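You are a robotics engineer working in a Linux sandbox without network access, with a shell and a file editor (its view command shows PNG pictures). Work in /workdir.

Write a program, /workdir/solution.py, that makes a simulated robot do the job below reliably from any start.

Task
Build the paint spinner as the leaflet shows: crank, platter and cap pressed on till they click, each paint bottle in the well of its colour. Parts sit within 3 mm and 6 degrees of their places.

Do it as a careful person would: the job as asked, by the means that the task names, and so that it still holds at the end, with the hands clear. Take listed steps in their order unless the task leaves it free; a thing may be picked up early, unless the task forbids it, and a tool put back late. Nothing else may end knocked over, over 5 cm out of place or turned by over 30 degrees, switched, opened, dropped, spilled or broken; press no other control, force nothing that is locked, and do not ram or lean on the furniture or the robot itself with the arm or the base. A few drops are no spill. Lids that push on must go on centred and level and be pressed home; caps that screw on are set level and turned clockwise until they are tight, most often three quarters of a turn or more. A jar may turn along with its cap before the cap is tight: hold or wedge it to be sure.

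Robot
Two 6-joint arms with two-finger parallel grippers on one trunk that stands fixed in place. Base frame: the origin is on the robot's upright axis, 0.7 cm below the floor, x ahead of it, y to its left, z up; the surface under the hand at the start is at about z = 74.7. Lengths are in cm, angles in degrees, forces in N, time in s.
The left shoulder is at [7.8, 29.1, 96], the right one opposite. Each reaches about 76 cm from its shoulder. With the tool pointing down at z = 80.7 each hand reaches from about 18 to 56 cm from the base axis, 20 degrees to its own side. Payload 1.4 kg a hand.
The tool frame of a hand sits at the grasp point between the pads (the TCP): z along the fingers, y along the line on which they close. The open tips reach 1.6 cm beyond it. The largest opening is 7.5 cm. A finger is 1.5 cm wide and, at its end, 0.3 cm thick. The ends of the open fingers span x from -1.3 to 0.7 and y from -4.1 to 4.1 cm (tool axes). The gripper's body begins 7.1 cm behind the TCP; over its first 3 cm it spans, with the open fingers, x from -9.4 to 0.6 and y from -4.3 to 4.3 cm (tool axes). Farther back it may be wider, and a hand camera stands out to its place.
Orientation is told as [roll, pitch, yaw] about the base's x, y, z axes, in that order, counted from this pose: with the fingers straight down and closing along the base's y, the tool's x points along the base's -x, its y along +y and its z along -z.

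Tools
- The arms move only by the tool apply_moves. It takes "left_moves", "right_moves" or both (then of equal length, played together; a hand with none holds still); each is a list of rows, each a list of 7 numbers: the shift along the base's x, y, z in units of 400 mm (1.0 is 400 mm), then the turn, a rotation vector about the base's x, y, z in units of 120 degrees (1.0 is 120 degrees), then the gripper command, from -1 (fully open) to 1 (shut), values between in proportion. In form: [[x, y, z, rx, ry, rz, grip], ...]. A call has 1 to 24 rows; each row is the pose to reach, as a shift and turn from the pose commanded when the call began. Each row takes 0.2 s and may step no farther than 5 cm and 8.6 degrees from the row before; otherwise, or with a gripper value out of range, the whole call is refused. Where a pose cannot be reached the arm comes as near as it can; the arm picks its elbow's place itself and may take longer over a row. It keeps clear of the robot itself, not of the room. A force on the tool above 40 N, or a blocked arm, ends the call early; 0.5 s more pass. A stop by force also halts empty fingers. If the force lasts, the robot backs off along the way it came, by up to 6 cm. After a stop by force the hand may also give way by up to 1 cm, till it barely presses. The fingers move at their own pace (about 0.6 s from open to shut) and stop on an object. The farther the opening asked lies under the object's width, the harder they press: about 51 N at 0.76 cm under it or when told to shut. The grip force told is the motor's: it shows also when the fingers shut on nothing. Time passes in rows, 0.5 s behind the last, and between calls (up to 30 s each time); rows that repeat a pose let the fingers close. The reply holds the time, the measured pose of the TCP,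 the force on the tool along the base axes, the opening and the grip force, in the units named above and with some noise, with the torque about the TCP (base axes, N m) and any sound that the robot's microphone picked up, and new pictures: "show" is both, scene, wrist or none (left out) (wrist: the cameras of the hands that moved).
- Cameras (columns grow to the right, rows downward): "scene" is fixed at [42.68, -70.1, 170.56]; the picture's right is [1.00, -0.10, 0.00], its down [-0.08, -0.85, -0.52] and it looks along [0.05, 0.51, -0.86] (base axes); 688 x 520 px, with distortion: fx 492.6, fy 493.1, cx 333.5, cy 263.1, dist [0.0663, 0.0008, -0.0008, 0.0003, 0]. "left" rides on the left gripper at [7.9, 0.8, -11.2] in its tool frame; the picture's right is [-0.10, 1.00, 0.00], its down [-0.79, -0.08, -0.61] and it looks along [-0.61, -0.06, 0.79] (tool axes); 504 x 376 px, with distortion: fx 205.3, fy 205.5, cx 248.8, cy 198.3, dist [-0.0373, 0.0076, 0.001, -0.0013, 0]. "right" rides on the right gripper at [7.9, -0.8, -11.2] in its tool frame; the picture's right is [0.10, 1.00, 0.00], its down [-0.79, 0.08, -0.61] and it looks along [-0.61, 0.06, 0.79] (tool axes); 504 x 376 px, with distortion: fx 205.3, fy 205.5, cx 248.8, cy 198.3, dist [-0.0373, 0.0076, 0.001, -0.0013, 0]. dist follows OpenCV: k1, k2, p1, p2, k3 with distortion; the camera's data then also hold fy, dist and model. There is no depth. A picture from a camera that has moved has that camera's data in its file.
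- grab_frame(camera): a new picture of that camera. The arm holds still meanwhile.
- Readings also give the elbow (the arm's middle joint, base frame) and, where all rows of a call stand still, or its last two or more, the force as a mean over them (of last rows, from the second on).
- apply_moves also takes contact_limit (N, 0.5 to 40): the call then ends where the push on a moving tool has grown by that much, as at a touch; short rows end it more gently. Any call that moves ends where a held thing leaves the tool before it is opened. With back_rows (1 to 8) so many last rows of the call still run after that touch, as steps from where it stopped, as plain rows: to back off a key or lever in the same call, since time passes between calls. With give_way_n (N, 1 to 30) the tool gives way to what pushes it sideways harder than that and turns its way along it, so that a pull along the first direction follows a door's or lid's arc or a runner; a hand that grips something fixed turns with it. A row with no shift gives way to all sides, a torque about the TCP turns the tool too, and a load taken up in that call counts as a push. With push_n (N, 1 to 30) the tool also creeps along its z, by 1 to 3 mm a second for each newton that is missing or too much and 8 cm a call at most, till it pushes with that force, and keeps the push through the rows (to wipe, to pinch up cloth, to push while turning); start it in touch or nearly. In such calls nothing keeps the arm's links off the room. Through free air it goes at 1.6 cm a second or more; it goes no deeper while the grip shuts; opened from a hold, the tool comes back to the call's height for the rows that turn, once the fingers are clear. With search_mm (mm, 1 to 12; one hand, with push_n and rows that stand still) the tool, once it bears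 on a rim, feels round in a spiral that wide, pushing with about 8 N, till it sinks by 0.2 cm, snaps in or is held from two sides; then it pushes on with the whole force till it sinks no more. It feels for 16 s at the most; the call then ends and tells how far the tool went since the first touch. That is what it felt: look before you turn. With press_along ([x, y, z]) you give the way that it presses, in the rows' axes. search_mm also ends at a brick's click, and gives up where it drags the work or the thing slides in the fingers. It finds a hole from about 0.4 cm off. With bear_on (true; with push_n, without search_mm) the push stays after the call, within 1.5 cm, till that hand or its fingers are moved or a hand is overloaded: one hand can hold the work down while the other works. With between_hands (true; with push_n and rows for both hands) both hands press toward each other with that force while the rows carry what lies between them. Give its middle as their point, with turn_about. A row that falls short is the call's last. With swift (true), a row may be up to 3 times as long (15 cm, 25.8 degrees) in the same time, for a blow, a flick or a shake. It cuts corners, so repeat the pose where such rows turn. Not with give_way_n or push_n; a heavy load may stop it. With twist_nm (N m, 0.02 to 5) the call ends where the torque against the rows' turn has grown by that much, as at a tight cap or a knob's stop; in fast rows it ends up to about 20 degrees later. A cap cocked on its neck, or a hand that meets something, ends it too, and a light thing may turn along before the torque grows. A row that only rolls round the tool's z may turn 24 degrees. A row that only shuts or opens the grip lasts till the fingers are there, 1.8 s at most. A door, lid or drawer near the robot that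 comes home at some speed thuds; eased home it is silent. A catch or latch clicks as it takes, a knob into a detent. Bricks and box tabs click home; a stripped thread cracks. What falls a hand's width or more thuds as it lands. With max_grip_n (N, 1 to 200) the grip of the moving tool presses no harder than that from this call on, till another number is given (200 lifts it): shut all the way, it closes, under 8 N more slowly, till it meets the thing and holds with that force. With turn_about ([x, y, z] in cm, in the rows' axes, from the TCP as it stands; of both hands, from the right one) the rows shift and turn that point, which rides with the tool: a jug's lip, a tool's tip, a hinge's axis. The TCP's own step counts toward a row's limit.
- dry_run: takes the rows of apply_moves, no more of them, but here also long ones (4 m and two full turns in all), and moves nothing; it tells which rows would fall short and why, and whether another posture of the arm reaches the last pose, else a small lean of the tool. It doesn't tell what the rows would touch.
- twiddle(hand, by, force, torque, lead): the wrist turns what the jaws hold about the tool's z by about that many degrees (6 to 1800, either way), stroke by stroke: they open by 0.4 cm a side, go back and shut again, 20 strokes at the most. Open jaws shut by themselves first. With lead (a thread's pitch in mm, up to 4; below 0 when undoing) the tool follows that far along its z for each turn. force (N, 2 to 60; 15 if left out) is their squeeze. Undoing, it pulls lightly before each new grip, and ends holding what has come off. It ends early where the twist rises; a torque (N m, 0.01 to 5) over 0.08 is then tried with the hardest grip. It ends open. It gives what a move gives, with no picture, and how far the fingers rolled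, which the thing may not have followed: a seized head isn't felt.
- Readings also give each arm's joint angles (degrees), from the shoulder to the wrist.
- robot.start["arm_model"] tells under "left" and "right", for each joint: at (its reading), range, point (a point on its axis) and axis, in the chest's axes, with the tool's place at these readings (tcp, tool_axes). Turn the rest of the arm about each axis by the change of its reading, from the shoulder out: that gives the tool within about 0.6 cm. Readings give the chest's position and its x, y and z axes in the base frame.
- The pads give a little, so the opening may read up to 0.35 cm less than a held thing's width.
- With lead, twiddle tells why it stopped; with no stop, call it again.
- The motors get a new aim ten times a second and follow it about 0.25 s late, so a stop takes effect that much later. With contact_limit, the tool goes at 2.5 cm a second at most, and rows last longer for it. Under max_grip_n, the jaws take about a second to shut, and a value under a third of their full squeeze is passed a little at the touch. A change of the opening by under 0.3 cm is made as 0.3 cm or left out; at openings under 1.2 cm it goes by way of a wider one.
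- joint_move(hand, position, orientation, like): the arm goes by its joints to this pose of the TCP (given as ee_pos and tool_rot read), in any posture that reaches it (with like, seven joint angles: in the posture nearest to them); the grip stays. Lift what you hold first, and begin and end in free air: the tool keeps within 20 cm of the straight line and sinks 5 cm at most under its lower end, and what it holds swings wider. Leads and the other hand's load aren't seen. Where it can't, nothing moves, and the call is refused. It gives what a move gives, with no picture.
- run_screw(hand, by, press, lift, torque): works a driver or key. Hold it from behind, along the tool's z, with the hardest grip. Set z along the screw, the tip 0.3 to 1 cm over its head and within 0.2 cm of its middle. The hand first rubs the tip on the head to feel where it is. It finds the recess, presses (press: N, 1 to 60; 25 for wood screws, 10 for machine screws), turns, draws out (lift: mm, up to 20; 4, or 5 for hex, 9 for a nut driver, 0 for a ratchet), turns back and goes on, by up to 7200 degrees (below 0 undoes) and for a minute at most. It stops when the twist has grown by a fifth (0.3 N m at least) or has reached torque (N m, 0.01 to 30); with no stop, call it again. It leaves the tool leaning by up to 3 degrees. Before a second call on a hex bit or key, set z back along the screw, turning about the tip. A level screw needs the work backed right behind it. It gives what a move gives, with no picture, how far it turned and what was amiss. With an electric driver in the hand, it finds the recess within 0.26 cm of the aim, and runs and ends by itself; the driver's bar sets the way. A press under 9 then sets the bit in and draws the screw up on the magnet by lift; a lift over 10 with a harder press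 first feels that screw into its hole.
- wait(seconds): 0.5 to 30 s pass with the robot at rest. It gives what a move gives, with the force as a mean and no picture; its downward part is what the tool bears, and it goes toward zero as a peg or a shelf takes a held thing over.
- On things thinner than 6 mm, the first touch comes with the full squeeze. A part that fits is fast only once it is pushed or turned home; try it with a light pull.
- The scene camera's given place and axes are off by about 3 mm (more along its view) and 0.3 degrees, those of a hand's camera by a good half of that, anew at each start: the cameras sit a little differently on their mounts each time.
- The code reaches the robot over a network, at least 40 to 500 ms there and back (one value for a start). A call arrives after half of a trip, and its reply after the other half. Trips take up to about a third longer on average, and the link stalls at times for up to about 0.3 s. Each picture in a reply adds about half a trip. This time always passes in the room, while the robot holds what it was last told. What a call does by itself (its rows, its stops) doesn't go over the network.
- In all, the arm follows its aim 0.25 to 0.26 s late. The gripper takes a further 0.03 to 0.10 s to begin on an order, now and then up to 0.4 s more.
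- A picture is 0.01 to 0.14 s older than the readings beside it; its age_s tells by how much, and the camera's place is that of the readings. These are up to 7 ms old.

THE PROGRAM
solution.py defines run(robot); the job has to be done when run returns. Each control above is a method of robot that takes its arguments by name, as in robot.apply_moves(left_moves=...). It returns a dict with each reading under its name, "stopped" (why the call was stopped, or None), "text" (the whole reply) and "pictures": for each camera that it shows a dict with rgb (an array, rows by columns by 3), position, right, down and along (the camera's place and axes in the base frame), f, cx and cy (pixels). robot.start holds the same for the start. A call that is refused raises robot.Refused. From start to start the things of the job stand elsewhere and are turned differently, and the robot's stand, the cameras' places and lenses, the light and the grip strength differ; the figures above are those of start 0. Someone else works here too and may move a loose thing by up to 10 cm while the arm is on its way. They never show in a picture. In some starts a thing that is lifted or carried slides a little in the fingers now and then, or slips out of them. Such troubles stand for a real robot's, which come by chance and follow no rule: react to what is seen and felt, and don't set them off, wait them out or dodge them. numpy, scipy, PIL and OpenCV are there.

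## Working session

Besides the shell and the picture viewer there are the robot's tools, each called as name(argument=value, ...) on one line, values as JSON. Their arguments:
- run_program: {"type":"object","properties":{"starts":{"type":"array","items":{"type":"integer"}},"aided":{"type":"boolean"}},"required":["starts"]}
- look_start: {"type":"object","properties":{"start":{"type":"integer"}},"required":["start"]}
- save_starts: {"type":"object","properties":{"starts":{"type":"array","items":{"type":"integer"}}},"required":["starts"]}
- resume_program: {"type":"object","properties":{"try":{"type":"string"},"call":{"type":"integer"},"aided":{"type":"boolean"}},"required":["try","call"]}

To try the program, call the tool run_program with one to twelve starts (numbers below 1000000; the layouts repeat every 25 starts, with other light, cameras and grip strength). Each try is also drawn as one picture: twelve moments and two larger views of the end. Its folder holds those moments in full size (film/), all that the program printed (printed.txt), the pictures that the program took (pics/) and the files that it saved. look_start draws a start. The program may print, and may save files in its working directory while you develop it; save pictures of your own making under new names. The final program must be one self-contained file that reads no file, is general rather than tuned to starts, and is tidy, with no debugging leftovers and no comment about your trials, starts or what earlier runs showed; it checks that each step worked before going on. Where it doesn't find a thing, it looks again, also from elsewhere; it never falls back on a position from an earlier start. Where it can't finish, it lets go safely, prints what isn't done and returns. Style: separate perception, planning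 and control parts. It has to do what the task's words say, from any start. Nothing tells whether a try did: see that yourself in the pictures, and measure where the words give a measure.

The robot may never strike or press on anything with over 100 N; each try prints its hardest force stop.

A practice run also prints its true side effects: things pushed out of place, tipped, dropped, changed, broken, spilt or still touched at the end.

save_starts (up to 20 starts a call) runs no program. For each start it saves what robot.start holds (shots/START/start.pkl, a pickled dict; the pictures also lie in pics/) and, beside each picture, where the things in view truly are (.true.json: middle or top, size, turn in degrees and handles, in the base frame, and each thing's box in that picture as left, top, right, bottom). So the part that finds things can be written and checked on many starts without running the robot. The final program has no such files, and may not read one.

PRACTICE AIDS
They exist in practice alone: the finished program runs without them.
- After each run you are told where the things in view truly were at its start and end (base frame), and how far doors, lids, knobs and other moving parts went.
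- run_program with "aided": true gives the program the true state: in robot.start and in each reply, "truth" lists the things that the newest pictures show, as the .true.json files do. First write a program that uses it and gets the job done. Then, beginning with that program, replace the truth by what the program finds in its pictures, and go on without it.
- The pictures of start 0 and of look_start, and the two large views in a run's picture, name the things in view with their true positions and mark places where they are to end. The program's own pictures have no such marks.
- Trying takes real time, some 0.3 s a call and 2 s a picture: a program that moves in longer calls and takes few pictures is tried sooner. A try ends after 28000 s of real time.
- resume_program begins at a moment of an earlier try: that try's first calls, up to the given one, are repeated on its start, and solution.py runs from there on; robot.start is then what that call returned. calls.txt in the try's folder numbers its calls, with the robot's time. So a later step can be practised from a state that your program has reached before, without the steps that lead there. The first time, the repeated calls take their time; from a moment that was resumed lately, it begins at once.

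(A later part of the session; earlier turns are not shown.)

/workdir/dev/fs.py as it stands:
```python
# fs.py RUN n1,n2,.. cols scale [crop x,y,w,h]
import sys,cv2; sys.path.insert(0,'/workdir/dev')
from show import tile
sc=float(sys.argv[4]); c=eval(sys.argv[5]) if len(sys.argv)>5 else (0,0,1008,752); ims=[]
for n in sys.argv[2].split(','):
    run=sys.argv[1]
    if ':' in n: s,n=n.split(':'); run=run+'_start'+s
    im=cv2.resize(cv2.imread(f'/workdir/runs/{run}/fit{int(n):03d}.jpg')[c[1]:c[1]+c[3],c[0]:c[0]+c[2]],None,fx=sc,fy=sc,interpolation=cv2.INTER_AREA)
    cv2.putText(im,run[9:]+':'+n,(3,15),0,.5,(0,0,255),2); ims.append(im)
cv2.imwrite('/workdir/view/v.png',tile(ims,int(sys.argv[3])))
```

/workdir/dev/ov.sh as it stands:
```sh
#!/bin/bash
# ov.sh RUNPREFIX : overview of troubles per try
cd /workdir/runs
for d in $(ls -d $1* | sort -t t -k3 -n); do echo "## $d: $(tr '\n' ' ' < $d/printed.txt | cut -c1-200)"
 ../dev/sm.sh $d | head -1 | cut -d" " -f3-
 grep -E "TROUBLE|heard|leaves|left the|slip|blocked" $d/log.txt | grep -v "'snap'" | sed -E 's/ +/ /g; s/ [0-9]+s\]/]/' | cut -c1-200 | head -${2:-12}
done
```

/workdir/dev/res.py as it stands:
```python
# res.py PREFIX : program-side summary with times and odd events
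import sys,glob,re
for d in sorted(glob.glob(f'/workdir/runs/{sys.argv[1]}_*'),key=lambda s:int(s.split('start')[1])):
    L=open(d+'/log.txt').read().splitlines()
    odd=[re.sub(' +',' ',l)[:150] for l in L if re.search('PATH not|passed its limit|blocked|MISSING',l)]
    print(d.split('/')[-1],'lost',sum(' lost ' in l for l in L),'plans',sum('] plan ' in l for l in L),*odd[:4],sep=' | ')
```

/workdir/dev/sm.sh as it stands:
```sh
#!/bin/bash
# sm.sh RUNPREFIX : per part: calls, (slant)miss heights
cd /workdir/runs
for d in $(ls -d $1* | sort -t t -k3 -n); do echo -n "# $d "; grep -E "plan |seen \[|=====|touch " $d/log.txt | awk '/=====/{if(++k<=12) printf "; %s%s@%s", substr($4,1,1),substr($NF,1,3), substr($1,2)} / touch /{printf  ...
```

run_program(starts=[117,118,119,120,121,122,123,124,125,127,128,129])

```text
start 117: the program ran to its end; ended at 792 s after 491 calls; force stops 0; side effects: none; picture: runs/057_start117/film.png
truly, at the start (base frame, cm): spinner base middle [55.3, 0.3, 77.3], turned -99.0 degrees; red gear middle [39.3, 2.3, 77.6], turned 153.0 degrees; yellow gear middle [62.7, -23.7, 76.3], turned -82.0 degrees; blue gear middle [62.2, -41.1, 77.7], turned 56.0 degrees; gear bridge middle [46.7, -30.4, 77.2], turned -96.0 degrees; splash guard middle [56.9, 43.6, 77.4], turned -89.0 degrees; round card middle [46.3, 27.9, 77.4], turned -99.0 degrees; red paint bottle middle [39.1, -38.8, 79.3], turned 65.0 degrees; yellow paint bottle middle [43.4, -52.1, 78.5], turned -148.0 degrees; blue paint bottle middle [30.6, -26.2, 78.5], turned 17.0 degrees; orange crank middle [31.5, -33.8, 75.7], turned 176.0 degrees; black platter middle [59.1, 25.9, 76.9], turned -99.0 degrees; purple cap middle [41.3, 8.5, 75.6],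 turned 170.0 degrees; gear board middle [47.2, -30.5, 75.4], turned -96.0 degrees; bowl board middle [53.2, 33.7, 76.3], turned -99.0 degrees
truly, at the end (base frame, cm): spinner base middle [55.3, 0.3, 77.3], turned -99.0 degrees; blue gear middle [56.9, -5.5, 79.3], turned -125.0 degrees; gear bridge middle [57.7, -0.9, 80.2], turned -99.0 degrees; splash guard middle [58.7, 5.8, 82.2], turned -76.0 degrees; round card middle [58.7, 5.8, 83.5], turned -161.0 degrees; red paint bottle middle [49.1, 0.2, 80.5], turned 123.0 degrees; yellow paint bottle middle [48.2, -4.7, 80.5], turned -71.0 degrees; blue paint bottle middle [47.4, -9.6, 80.5], turned 34.0 degrees; orange crank middle [56.8, -6.8, 83.1], turned -97.0 degrees; black platter middle [58.8, 5.8, 83.6], turned -129.0 degrees; purple cap middle [58.8, 5.8, 85.0], turned -167.0 degrees
The paint spinner is built.

start 118: the program ran to its end; ended at 767 s after 480 calls; force stops 0; side effects: none; picture: runs/057_start118/film.png
truly, at the start (base frame, cm): spinner base middle [48.3, 15.8, 77.1], turned -91.0 degrees; red gear middle [62.8, -1.0, 77.3], turned 99.0 degrees; yellow gear middle [57.5, -12.4, 76.0], turned -48.0 degrees; blue gear middle [63.2, -32.7, 76.9], turned 96.0 degrees; gear bridge middle [42.0, -13.5, 76.9], turned -90.0 degrees; splash guard middle [54.8, 62.0, 76.9], turned 108.0 degrees; round card middle [40.0, 40.4, 77.1], turned -95.0 degrees; red paint bottle middle [33.3, -31.8, 78.2], turned 139.0 degrees; yellow paint bottle middle [25.9, -6.3, 78.2], turned 171.0 degrees; blue paint bottle middle [33.6, 7.4, 78.2], turned -7.0 degrees; orange crank middle [30.7, -26.9, 75.5], turned -116.0 degrees; black platter middle [52.6, 44.2, 76.6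], turned 1.0 degrees; purple cap middle [30.1, 21.2, 75.4], turned -3.0 degrees; gear board middle [42.5, -13.5, 75.2], turned -90.0 degrees; bowl board middle [46.6, 46.7, 76.0], turned -95.0 degrees
truly, at the end (base frame, cm): spinner base middle [48.3, 15.8, 77.1], turned -91.0 degrees; yellow gear middle [50.8, 17.2, 77.5], turned 177.0 degrees; blue gear middle [50.7, 10.3, 79.0], turned -76.0 degrees; gear bridge middle [50.7, 15.0, 79.9], turned -91.0 degrees; splash guard middle [50.9, 21.8, 81.9], turned 86.0 degrees; round card middle [50.9, 21.7, 83.3], turned -113.0 degrees; red paint bottle middle [42.1, 14.9, 80.2], turned -151.0 degrees; yellow paint bottle middle [42.0, 9.9, 80.2], turned 157.0 degrees; blue paint bottle middle [42.0, 4.9, 80.2], turned -18.0 degrees; orange crank middle [50.7, 9.0, 82.8], turned -92.0 degrees; black platter middle [50.8, 21.8, 83.3], turned -31.0 degrees; purple cap middle [50.8, 21.8, 84.7], turned 26.0 degrees; bowl board middle [46.6, 46.7, 76.0], turned -95.0 degrees
The paint spinner is built.

start 119: the program ran to its end; ended at 955 s after 521 calls; force stops 0; side effects: none; picture: runs/057_start119/film.png
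truly, at the start (base frame, cm): spinner base middle [46.9, 0.6, 76.2], turned -94.0 degrees; red gear middle [43.9, -48.4, 76.5], turned 83.0 degrees; yellow gear middle [51.4, -29.9, 75.3], turned -95.0 degrees; blue gear middle [50.2, -38.9, 76.9], turned -95.0 degrees; gear bridge middle [41.9, -30.6, 76.1], turned -95.0 degrees; splash guard middle [53.6, 47.1, 76.3], turned 63.0 degrees; round card middle [43.6, 26.2, 76.2], turned -88.0 degrees; red paint bottle middle [28.3, -48.3, 77.4], turned 108.0 degrees; yellow paint bottle middle [46.2, -55.4, 77.4], turned 78.0 degrees; blue paint bottle middle [25.6, -24.1, 77.4], turned -127.0 degrees; orange crank middle [60.4, -25.1, 74.2], turned -90.0 degrees; black platter middle [56.6, 26.6, 75.8], turned -88.0 degrees; purple cap middle [62.0, 10.6, 74.5], turned 159.0 degrees; gear board middle [42.4, -30.7, 74.3], turned -95.0 degrees; bowl board middle [49.4, 33.2, 75.2], turned -88.0 degrees
truly, at the end (base frame, cm): spinner base middle [46.9, 0.6, 76.2], turned -94.0 degrees; yellow gear middle [49.5, 1.9, 76.6], turned 149.0 degrees; blue gear middle [49.0, -5.1, 78.2], turned 160.0 degrees; gear bridge middle [49.4, -0.4, 79.1], turned -94.0 degrees; splash guard middle [49.8, 6.5, 81.1], turned -8.0 degrees; round card middle [49.8, 6.4, 82.4], turned -97.0 degrees; red paint bottle middle [40.7, 0.0, 79.4], turned -146.0 degrees; yellow paint bottle middle [40.3, -5.0, 79.4], turned 154.0 degrees; blue paint bottle middle [40.0, -10.0, 79.4], turned -118.0 degrees; orange crank middle [48.9, -6.4, 82.0], turned -96.0 degrees; black platter middle [49.8, 6.4, 82.5], turned -126.0 degrees; purple cap middle [49.8, 6.4, 83.8], turned -155.0 degrees
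The paint spinner is built.

start 120: the program ran to its end; ended at 988 s after 621 calls; force stops 0; side effects: none; picture: runs/057_start120/film.png
truly, at the start (base frame, cm): spinner base middle [55.9, 11.1, 76.7], turned -91.0 degrees; red gear middle [45.8, -14.8, 77.7], turned 105.0 degrees; yellow gear middle [68.2, -20.1, 75.6], turned -158.0 degrees; blue gear middle [42.1, -33.8, 77.1], turned 72.0 degrees; gear bridge middle [52.8, -19.1, 76.5], turned -88.0 degrees; splash guard middle [64.0, 59.4, 76.6], turned -86.0 degrees; round card middle [45.5, 39.8, 76.7], turned -97.0 degrees; red paint bottle middle [72.9, -32.6, 75.1], turned 87.0 degrees; yellow paint bottle middle [34.6, -14.8, 75.1], turned 92.0 degrees; blue paint bottle middle [55.8, -37.5, 77.8], turned -170.0 degrees; orange crank middle [35.6, 0.2, 74.6], turned -157.0 degrees; black platter middle [63.1, 37.5, 76.2], turned 0.0 degrees; purple cap middle [41.3, 14.7, 75.0], turned -26.0 degrees; gear board middle [53.3, -19.1, 74.7], turned -88.0 degrees; bowl board middle [52.3, 45.8, 75.6], turned -97.0 degrees
truly, at the end (base frame, cm): spinner base middle [55.9, 11.1, 76.7], turned -91.0 degrees; blue gear middle [58.3, 5.6, 78.6], turned -49.0 degrees; gear bridge middle [58.4, 10.3, 79.5], turned -91.0 degrees; splash guard middle [58.7, 17.0, 81.5], turned -159.0 degrees; round card middle [58.5, 17.0, 82.8], turned -161.0 degrees; red paint bottle middle [49.8, 10.3, 79.8], turned -143.0 degrees; yellow paint bottle middle [49.6, 5.3, 79.8], turned -179.0 degrees; blue paint bottle middle [49.5, 0.3, 79.8], turned -131.0 degrees; orange crank middle [58.3, 4.3, 82.4], turned -89.0 degrees; black platter middle [58.5, 17.1, 82.9], turned -31.0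 degrees; purple cap middle [58.5, 17.1, 84.3], turned -28.0 degrees; bowl board middle [52.3, 45.8, 75.6], turned -97.0 degrees
The paint spinner is built.

start 121: the program ran to its end; ended at 1088 s after 542 calls; force stops 0; side effects: none; picture: runs/057_start121/film.png
truly, at the start (base frame, cm): spinner base middle [48.2, -2.2, 77.4], turned -95.0 degrees; red gear middle [33.3, 3.4, 77.7], turned -111.0 degrees; yellow gear middle [26.4, -40.8, 76.2], turned -112.0 degrees; blue gear middle [57.7, -26.1, 78.1], turned -124.0 degrees; gear bridge middle [43.2, -30.7, 77.3], turned -96.0 degrees; splash guard middle [56.8, 45.3, 77.5], turned 170.0 degrees; round card middle [46.1, 24.4, 77.5], turned -86.0 degrees; red paint bottle middle [32.3, -6.8, 78.6], turned -36.0 degrees; yellow paint bottle middle [23.3, -28.9, 75.9], turned -97.0 degrees; blue paint bottle middle [33.4, -12.6, 78.6], turned 142.0 degrees; orange crank middle [33.0, 12.4, 75.4], turned -27.0 degrees; black platter middle [63.4, 22.7, 77.0], turned 129.0 degrees; purple cap middle [34.0, 38.1, 75.7], turned -99.0 degrees; bowl board middle [51.7, 31.6, 76.4], turned -86.0 degrees; gear board middle [43.7, -30.8, 75.5], turned -96.0 degrees
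truly, at the end (base frame, cm): spinner base middle [48.2, -2.1, 77.4], turned -95.0 degrees; blue gear middle [50.2, -7.8, 79.4], turned 103.0 degrees; gear bridge middle [50.6, -3.2, 80.3], turned -96.0 degrees; splash guard middle [51.3, 3.5, 82.3], turned 128.0 degrees; round card middle [51.3, 3.7, 83.6], turned -100.0 degrees; red paint bottle middle [41.9, -2.6, 80.6], turned -31.0 degrees; yellow paint bottle middle [41.6, -7.6, 80.6], turned 93.0 degrees; blue paint bottle middle [41.1, -12.5, 80.6], turned 145.0 degrees; orange crank middle [50.0, -9.1, 83.2], turned -98.0 degrees; black platter middle [51.3, 3.6, 83.7], turned 97.0 degrees; purple cap middle [51.3, 3.6, 85.1], turned -140.0 degrees; gear board middle [43.7, -30.8, 75.5], turned -96.0 degrees
The paint spinner is built.

start 122: the program ran to its end; ended at 824 s after 482 calls; force stops 0; side effects: none; picture: runs/057_start122/film.png
truly, at the start (base frame, cm): spinner base middle [49.8, 2.8, 76.7], turned -93.0 degrees; red gear middle [33.2, 0.6, 77.0], turned -177.0 degrees; yellow gear middle [62.6, -18.5, 75.5], turned -87.0 degrees; blue gear middle [32.1, -41.5, 77.3], turned 90.0 degrees; gear bridge middle [45.7, -27.8, 76.6], turned -90.0 degrees; splash guard middle [53.6, 45.8, 76.8], turned 12.0 degrees; round card middle [42.0, 29.2, 76.8], turned -85.0 degrees; red paint bottle middle [67.2, -33.2, 77.9], turned -92.0 degrees; yellow paint bottle middle [59.1, -49.4, 77.9], turned -1.0 degrees; blue paint bottle middle [64.5, -37.8, 75.1], turned -89.0 degrees; orange crank middle [32.5, -16.7, 75.3], turned 0.0 degrees; black platter middle [54.9, 30.3, 76.3], turned -85.0 degrees; purple cap middle [29.7, 35.5, 75.0], turned 132.0 degrees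; gear board middle [46.2, -27.8, 74.8], turned -90.0 degrees; bowl board middle [47.3, 36.5, 75.7], turned -85.0 degrees
truly, at the end (base frame, cm): spinner base middle [49.8, 2.8, 76.7], turned -93.0 degrees; yellow gear middle [52.3, 4.1, 77.1], turned 119.0 degrees; blue gear middle [52.0, -2.8, 78.7], turned 51.0 degrees; gear bridge middle [52.3, 1.9, 79.6], turned -93.0 degrees; splash guard middle [52.6, 8.6, 81.6], turned -30.0 degrees; round card middle [52.5, 8.6, 82.9], turned -159.0 degrees; red paint bottle middle [43.6, 2.1, 79.9], turned -15.0 degrees; yellow paint bottle middle [43.3, -3.0, 79.9], turned 77.0 degrees; blue paint bottle middle [43.1, -8.0, 79.9], turned -110.0 degrees; orange crank middle [51.9, -4.1, 82.5], turned -96.0 degrees; black platter middle [52.5, 8.7, 83.0], turned -106.0 degrees; purple cap middle [52.5, 8.7, 84.4], turned 41.0 degrees; bowl board middle [47.3, 36.5, 75.7], turned -85.0 degrees
The paint spinner is built.

start 123: the program ran to its end; ended at 839 s after 504 calls; force stops 0; side effects: none; picture: runs/057_start123/film.png
truly, at the start (base frame, cm): spinner base middle [57.9, 13.1, 77.0], turned -89.0 degrees; red gear middle [41.3, 15.5, 77.2], turned -115.0 degrees; yellow gear middle [36.1, -3.5, 75.7], turned -83.0 degrees; blue gear middle [49.5, -38.3, 76.8], turned 174.0 degrees; gear bridge middle [52.2, -16.0, 76.8], turned -88.0 degrees; splash guard middle [52.4, 60.2, 77.0], turned -118.0 degrees; round card middle [45.2, 40.5, 77.0], turned -89.0 degrees; red paint bottle middle [41.4, -12.3, 78.9], turned 123.0 degrees; yellow paint bottle middle [38.3, -35.3, 78.1], turned -153.0 degrees; blue paint bottle middle [71.6, -13.2, 78.1], turned -5.0 degrees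; orange crank middle [41.1, 0.7, 74.9], turned 80.0 degrees; black platter middle [58.2, 40.8, 76.5], turned -89.0 degrees; purple cap middle [38.6, 23.2, 75.3], turned -31.0 degrees; gear board middle [52.7, -16.0, 75.0], turned -88.0 degrees
truly, at the end (base frame, cm): spinner base middle [57.7, 13.1, 77.0], turned -90.0 degrees; yellow gear middle [60.2, 14.6, 77.4], turned 157.0 degrees; blue gear middle [60.2, 7.7, 78.9], turned -17.0 degrees; gear bridge middle [60.2, 12.4, 79.8], turned -90.0 degrees; splash guard middle [60.1, 19.2, 81.8], turned -148.0 degrees; round card middle [60.1, 19.1, 83.1], turned -164.0 degrees; red paint bottle middle [51.5, 12.1, 80.1], turned -130.0 degrees; yellow paint bottle middle [51.6, 7.1, 80.1], turned -58.0 degrees; blue paint bottle middle [51.6, 2.2, 80.1], turned 12.0 degrees; orange crank middle [60.2, 6.3, 82.7], turned -91.0 degrees; black platter middle [60.2, 19.1, 83.2], turned -110.0 degrees; purple cap middle [60.2, 19.1, 84.6], turned -23.0 degrees; bowl board middle [51.0, 47.4, 75.9], turned -89.0 degrees
The paint spinner is built.

start 124: the program ran to its end; ended at 750 s after 474 calls; force stops 0; side effects: none; picture: runs/057_start124/film.png
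truly, at the start (base frame, cm): spinner base middle [49.2, -4.5, 77.2], turned -87.0 degrees; red gear middle [27.5, -32.9, 77.5], turned 1.0 degrees; yellow gear middle [74.1, -36.2, 75.5], turned 100.0 degrees; blue gear middle [61.6, -46.4, 77.1], turned 173.0 degrees; gear bridge middle [42.9, -34.6, 77.1], turned -93.0 degrees; splash guard middle [59.4, 41.7, 77.3], turned -38.0 degrees; round card middle [42.0, 25.3, 77.3], turned -103.0 degrees; red paint bottle middle [30.2, -13.1, 78.4], turned -25.0 degrees; yellow paint bottle middle [30.8, -40.9, 79.2], turned -5.0 degrees; blue paint bottle middle [45.5, -54.7, 78.4], turned 60.0 degrees; orange crank middle [32.4, -2.8, 75.2], turned 129.0 degrees; black platter middle [58.0, 19.6, 76.8], turned -4.0 degrees; purple cap middle [34.7, 4.5, 75.5], turned -137.0 degrees; gear board middle [43.4, -34.6, 75.3], turned -93.0 degrees; bowl board middle [49.3, 30.6, 76.2], turned -103.0 degrees
truly, at the end (base frame, cm): spinner base middle [49.3, -4.5, 77.2], turned -87.0 degrees; yellow gear middle [51.6, -2.9, 77.6], turned -78.0 degrees; blue gear middle [52.0, -9.8, 79.2], turned 5.0 degrees; gear bridge middle [51.8, -5.1, 80.1], turned -87.0 degrees; splash guard middle [51.4, 1.7, 82.1], turned -75.0 degrees; round card middle [51.5, 1.7, 83.4], turned -101.0 degrees; red paint bottle middle [43.1, -5.8, 80.4], turned -19.0 degrees; yellow paint bottle middle [43.3, -10.8, 80.4], turned 73.0 degrees; blue paint bottle middle [43.6, -15.8, 80.4], turned 112.0 degrees; orange crank middle [52.0, -11.1, 83.0], turned -91.0 degrees; black platter middle [51.4, 1.6, 83.5], turned -25.0 degrees; purple cap middle [51.4, 1.6, 84.9], turned -158.0 degrees; gear board middle [43.4, -34.6, 75.3], turned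 -93.0 degrees
The paint spinner is built.

start 125: the program ran to its end; ended at 991 s after 539 calls; force stops 0; side effects: none; picture: runs/057_start125/film.png
truly, at the start (base frame, cm): spinner base middle [52.5, 5.3, 77.3], turned -89.0 degrees; red gear middle [77.7, -26.5, 77.5], turned -136.0 degrees; yellow gear middle [42.7, -51.5, 75.6], turned 65.0 degrees; blue gear middle [74.0, -40.8, 77.1], turned 41.0 degrees; gear bridge middle [48.7, -24.8, 77.1], turned -84.0 degrees; splash guard middle [45.7, 44.9, 77.3], turned -84.0 degrees; round card middle [35.0, 31.0, 77.3], turned -84.0 degrees; red paint bottle middle [42.3, -23.7, 79.2], turned -173.0 degrees; yellow paint bottle middle [59.8, -27.0, 79.2], turned 23.0 degrees; blue paint bottle middle [36.4, 4.9, 78.4], turned 145.0 degrees; orange crank middle [34.3, -27.0, 75.6], turned 83.0 degrees; black platter middle [50.8, 30.5, 76.8], turned 77.0 degrees; purple cap middle [32.0, 15.5, 75.6], turned 120.0 degrees; bowl board middle [40.2, 38.4, 76.2], turned -84.0 degrees; gear board middle [49.2, -24.8, 75.4], turned -84.0 degrees
truly, at the end (base frame, cm): spinner base middle [52.6, 5.3, 77.3], turned -89.0 degrees; yellow gear middle [55.0, 6.8, 77.7], turned -69.0 degrees; blue gear middle [55.2, -0.1, 79.2], turned -119.0 degrees; gear bridge middle [55.1, 4.6, 80.1], turned -89.0 degrees; splash guard middle [54.9, 11.3, 82.1], turned -126.0 degrees; round card middle [54.9, 11.3, 83.5], turned -147.0 degrees; red paint bottle middle [46.4, 4.1, 80.4], turned -130.0 degrees; yellow paint bottle middle [46.5, -0.9, 80.4], turned 81.0 degrees; blue paint bottle middle [46.6, -5.8, 80.4], turned 132.0 degrees; orange crank middle [55.3, -1.4, 83.0], turned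 -87.0 degrees; black platter middle [54.9, 11.3, 83.5], turned 52.0 degrees; purple cap middle [54.9, 11.3, 84.9], turned 141.0 degrees; bowl board middle [40.2, 38.4, 76.2], turned -84.0 degrees
The paint spinner is built.

start 127: the program ran to its end; ended at 736 s after 481 calls; force stops 0; side effects: none; picture: runs/057_start127/film.png
truly, at the start (base frame, cm): spinner base middle [53.2, -1.2, 77.8], turned -93.0 degrees; red gear middle [29.7, -23.1, 78.0], turned 105.0 degrees; yellow gear middle [69.3, -20.6, 76.1], turned 129.0 degrees; blue gear middle [62.4, -47.8, 78.1], turned -123.0 degrees; gear bridge middle [48.1, -31.5, 77.6], turned -93.0 degrees; splash guard middle [60.6, 42.7, 77.8], turned 0.0 degrees; round card middle [47.5, 23.7, 77.8], turned -90.0 degrees; red paint bottle middle [36.7, -22.1, 79.7], turned 73.0 degrees; yellow paint bottle middle [43.0, -49.1, 78.9], turned -101.0 degrees; blue paint bottle middle [37.0, -1.4, 78.9], turned -13.0 degrees; orange crank middle [33.6, -14.4, 75.7], turned 60.0 degrees; black platter middle [35.4, 8.5, 76.5], turned 170.0 degrees; purple cap middle [49.5, 34.4, 76.9], turned -172.0 degrees; gear board middle [48.6, -31.5, 75.9], turned -93.0 degrees; bowl board middle [53.5, 30.5, 76.7], turned -90.0 degrees
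truly, at the end (base frame, cm): spinner base middle [53.2, -1.2, 77.8], turned -93.0 degrees; yellow gear middle [55.7, 0.1, 78.2], turned -23.0 degrees; blue gear middle [55.4, -6.8, 79.7], turned 90.0 degrees; gear bridge middle [55.7, -2.2, 80.6], turned -93.0 degrees; splash guard middle [56.1, 4.6, 82.6], turned -28.0 degrees; round card middle [56.0, 4.6, 84.0], turned -157.0 degrees; red paint bottle middle [47.0, -1.9, 80.9], turned 109.0 degrees; yellow paint bottle middle [46.7, -7.0, 80.9], turned -30.0 degrees; orange crank middle [55.3, -8.1, 83.5], turned -96.0 degrees; black platter middle [56.0, 4.6, 84.0], turned 171.0 degrees; purple cap middle [56.0, 4.6, 85.4], turned 180.0 degrees
The paint spinner is built.

start 128: the program ran to its end; ended at 802 s after 470 calls; force stops 0; side effects: none; picture: runs/057_start128/film.png
truly, at the start (base frame, cm): spinner base middle [45.4, 9.3, 76.7], turned -85.0 degrees; red gear middle [31.5, 2.0, 76.9], turned -6.0 degrees; yellow gear middle [56.5, -16.4, 75.7], turned 58.0 degrees; blue gear middle [51.6, -27.6, 77.3], turned -84.0 degrees; gear bridge middle [41.9, -21.0, 76.5], turned -84.0 degrees; splash guard middle [39.2, 53.5, 76.7], turned 8.0 degrees; round card middle [29.8, 33.2, 76.7], turned -82.0 degrees; red paint bottle middle [24.0, 1.7, 77.8], turned -80.0 degrees; yellow paint bottle middle [42.3, -38.7, 77.8], turned -137.0 degrees; blue paint bottle middle [64.9, -28.0, 77.8], turned 133.0 degrees; orange crank middle [27.3, -18.8, 75.1], turned -171.0 degrees; black platter middle [42.6, 35.0, 76.2], turned -82.0 degrees; purple cap middle [59.2, 39.4, 75.0], turned 31.0 degrees; bowl board middle [34.8, 40.7, 75.6], turned -82.0 degrees; gear board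 middle [42.4, -21.0, 74.8], turned -84.0 degrees; spinner leaflet middle [78.9, 16.2, 86.9], turned -83.0 degrees
truly, at the end (base frame, cm): spinner base middle [45.4, 9.3, 76.7], turned -85.0 degrees; yellow gear middle [47.7, 11.0, 77.1], turned -66.0 degrees; blue gear middle [48.3, 4.0, 78.6], turned 92.0 degrees; gear bridge middle [47.9, 8.7, 79.5], turned -85.0 degrees; splash guard middle [47.3, 15.4, 81.5], turned -45.0 degrees; round card middle [47.3, 15.4, 82.9], turned 142.0 degrees; red paint bottle middle [39.3, 7.8, 79.8], turned -109.0 degrees; yellow paint bottle middle [39.8, 2.8, 79.8], turned -64.0 degrees; blue paint bottle middle [40.2, -2.3, 79.8], turned 167.0 degrees; orange crank middle [48.4, 2.7, 82.4], turned -87.0 degrees; black platter middle [47.3, 15.4, 82.9], turned -107.0 degrees; purple cap middle [47.3, 15.4, 84.3], turned -29.0 degrees; bowl board middle [34.8, 40.7, 75.6], turned -82.0 degrees
The paint spinner is built.

start 129: the program ran to its end; ended at 910 s after 526 calls; force stops 0; side effects: none; picture: runs/057_start129/film.png
truly, at the start (base frame, cm): spinner base middle [50.3, -4.4, 77.6], turned -91.0 degrees; red gear middle [30.0, -29.7, 77.8], turned -55.0 degrees; yellow gear middle [63.1, -28.1, 76.7], turned 172.0 degrees; blue gear middle [62.7, -44.9, 78.2], turned -17.0 degrees; gear bridge middle [48.7, -33.8, 77.4], turned -90.0 degrees; splash guard middle [60.0, 37.1, 77.6], turned -79.0 degrees; round card middle [42.3, 21.7, 77.6], turned -88.0 degrees; red paint bottle middle [52.5, -60.4, 78.7], turned 68.0 degrees; blue paint bottle middle [40.1, -55.2, 78.7], turned -129.0 degrees; orange crank middle [52.4, -50.7, 75.5], turned -33.0 degrees; black platter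 middle [55.3, 22.3, 77.1], turned -88.0 degrees; purple cap middle [42.7, 34.0, 76.7], turned -61.0 degrees; bowl board middle [48.0, 28.8, 76.5], turned -88.0 degrees; gear board middle [49.2, -33.8, 75.6], turned -90.0 degrees
truly, at the end (base frame, cm): spinner base middle [50.3, -4.4, 77.6], turned -91.0 degrees; blue gear middle [52.7, -9.9, 79.5], turned 169.0 degrees; gear bridge middle [52.8, -5.3, 80.4], turned -91.0 degrees; splash guard middle [52.8, 1.6, 82.4], turned -118.0 degrees; round card middle [52.8, 1.5, 83.7], turned 173.0 degrees; red paint bottle middle [44.1, -5.4, 80.7], turned 156.0 degrees; yellow paint bottle middle [44.1, -10.4, 80.7], turned 171.0 degrees; blue paint bottle middle [44.0, -15.4, 80.7], turned -66.0 degrees; orange crank middle [52.7, -11.2, 83.3], turned -93.0 degrees; black platter middle [52.9, 1.5, 83.8], turned -110.0 degrees; purple cap middle [52.9, 1.5, 85.2], turned -75.0 degrees; gear board middle [49.2, -33.8, 75.6], turned -90.0 degrees
The paint spinner is built.
```

```bash
cd /workdir && cp -r src src_ok_057 && dev/ov.sh 057 6 | sed 's/The paint spinner is built.//' ; python3 dev/res.py 057; grep "track blue paint" runs/057_start127/log.txt | tail -1; n=$(grep "track blue paint" runs/057_start127/log.txt | tail -1 | sed -E 's/.*fit#([0-9]+).*/\1/'); python3 dev/fs.py 057 127:$n 1 0.8
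```

```text
## 057_start117:  
; rgea@54 1.1; ygea@83; bgea@108; gbri@139; ocra@169 v t; sgua@259; bpla@290; rcar@314 0.5 t; pcap@371; bbot@400; ybot@426; rbot@452
## 057_start118:  
; rgea@54; ygea@81; bgea@104; gbri@129; ocra@162 v t; sgua@256; bpla@284; rcar@314 t; pcap@366; bbot@390; ybot@417; rbot@442
## 057_start119:  
; rgea@70 2.2; ygea@97; bgea@130 1.8; gbri@156; ocra@180 v v t; sgua@289; bpla@317; rcar@345 t; pcap@395 t; bbot@435; ybot@461; rbot@490
## 057_start120:  
; rgea@54; ygea@85; bgea@114; gbri@144 v; ocra@201 t; sgua@278; bpla@307; rcar@332 t t; pcap@405; bbot@432; ybot@458 v; rbot@509 t t v
[356] TROUBLE the round card is not where it was
## 057_start121:  
; rgea@54 3.9 2.8 2.1; ygea@94; bgea@120; gbri@150; ocra@177 v t; sgua@294; bpla@328; rcar@358 t; pcap@408; bbot@438; ybot@465 v; rbot@513
## 057_start122:  
; rgea@54; ygea@81; bgea@105; gbri@132; ocra@158 t; sgua@241; bpla@266; rcar@291 t; pcap@347; bbot@371 v; ybot@422; rbot@450
## 057_start123:  
; rgea@68 2.4; ygea@93; bgea@119; gbri@144 v; ocra@191 v t; sgua@287; bpla@314; rcar@342 t; pcap@387; bbot@411; ybot@436; rbot@463
## 057_start124:  
; rgea@54; ygea@79 2.2 2.3; bgea@125; gbri@150; ocra@178 t; sgua@259; bpla@284; rcar@315 0.6 t; pcap@365; bbot@392; ybot@419; rbot@443
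[193] TROUBLE the seat of the orange crank is out of reach
## 057_start125:  
; rgea@54 v; ygea@102; bgea@126 3.8; gbri@164; ocra@196 v t; sgua@289; bpla@317; rcar@344 0.5 t t; pcap@423; bbot@447; ybot@475; rbot@502
[382] TROUBLE the round card is not on its seat
## 057_start127:  
; rgea@54 1.5; ygea@85; bgea@113; gbri@140; ocra@171 t; sgua@227; bpla@259; rcar@289 t; pcap@344; bbot@372; ybot@399; rbot@425
## 057_start128:  
; rgea@54 1.2 0.6 0.9; ygea@94; bgea@117; gbri@142 2.3; ocra@172 v t; sgua@259; bpla@282; rcar@308 t; pcap@362; bbot@390; ybot@413; rbot@437
## 057_start129:  
; rgea@79; ygea@103; bgea@131; gbri@154; ocra@179 v t; sgua@256; bpla@284; rcar@311 t; pcap@369; bbot@395; ybot@421; rbot@447
057_start117 | lost | 5 | plans | 27
057_start118 | lost | 2 | plans | 26
057_start119 | lost | 3 | plans | 29
057_start120 | lost | 10 | plans | 34
057_start121 | lost | 2 | plans | 30
057_start122 | lost | 3 | plans | 26
057_start123 | lost | 2 | plans | 28
057_start124 | lost | 2 | plans | 26
057_start125 | lost | 5 | plans | 29
057_start127 | lost | 3 | plans | 24
057_start128 | lost | 1 | plans | 26
057_start129 | lost | 4 | plans | 26
[478 731s] fit#228 track blue paint bottle 0.97 76 at [ 46.31 -11.95  81.23] tilt 1.5
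```

View /workdir/view/v.png

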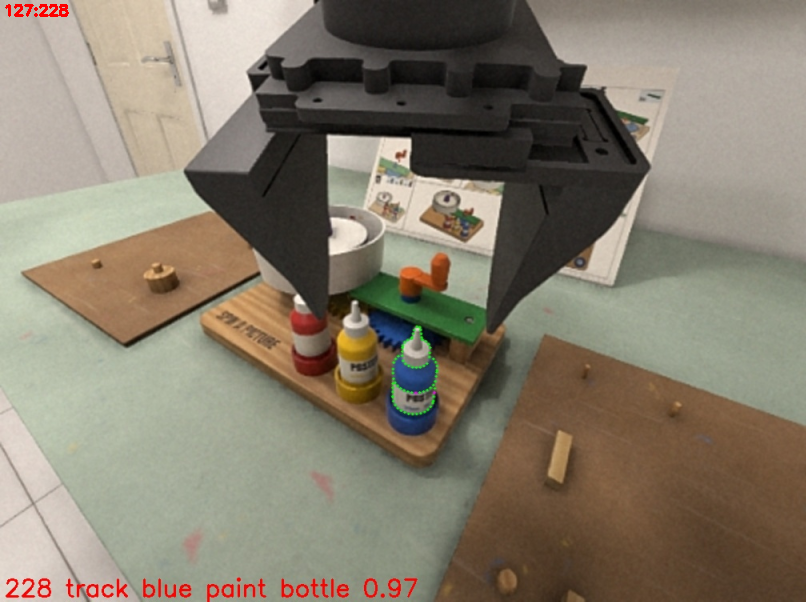

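```bash
cd /workdir && cat mk.sh && diff -r src src_ok_057 && echo same && ./mk.sh final && wc solution.py && grep -n -i -E "#DEV|#FINAL|truth|open\(|pickle|start [0-9]|trial|TODO|debug" solution.py | head -30
```

```text
#!/bin/bash
# ./mk.sh -> dev build ; ./mk.sh final -> clean build
cd /workdir
if [ "$1" = final ]; then cat src/[a-y]*.py | grep -v '#DEV' | sed 's/#FINAL //' > solution.py; else cat src/[a-z]*.py $1 > solution.py; fi
python3 -m py_compile solution.py && rm -rf __pycache__
same
  2229  13385 111521 solution.py
```

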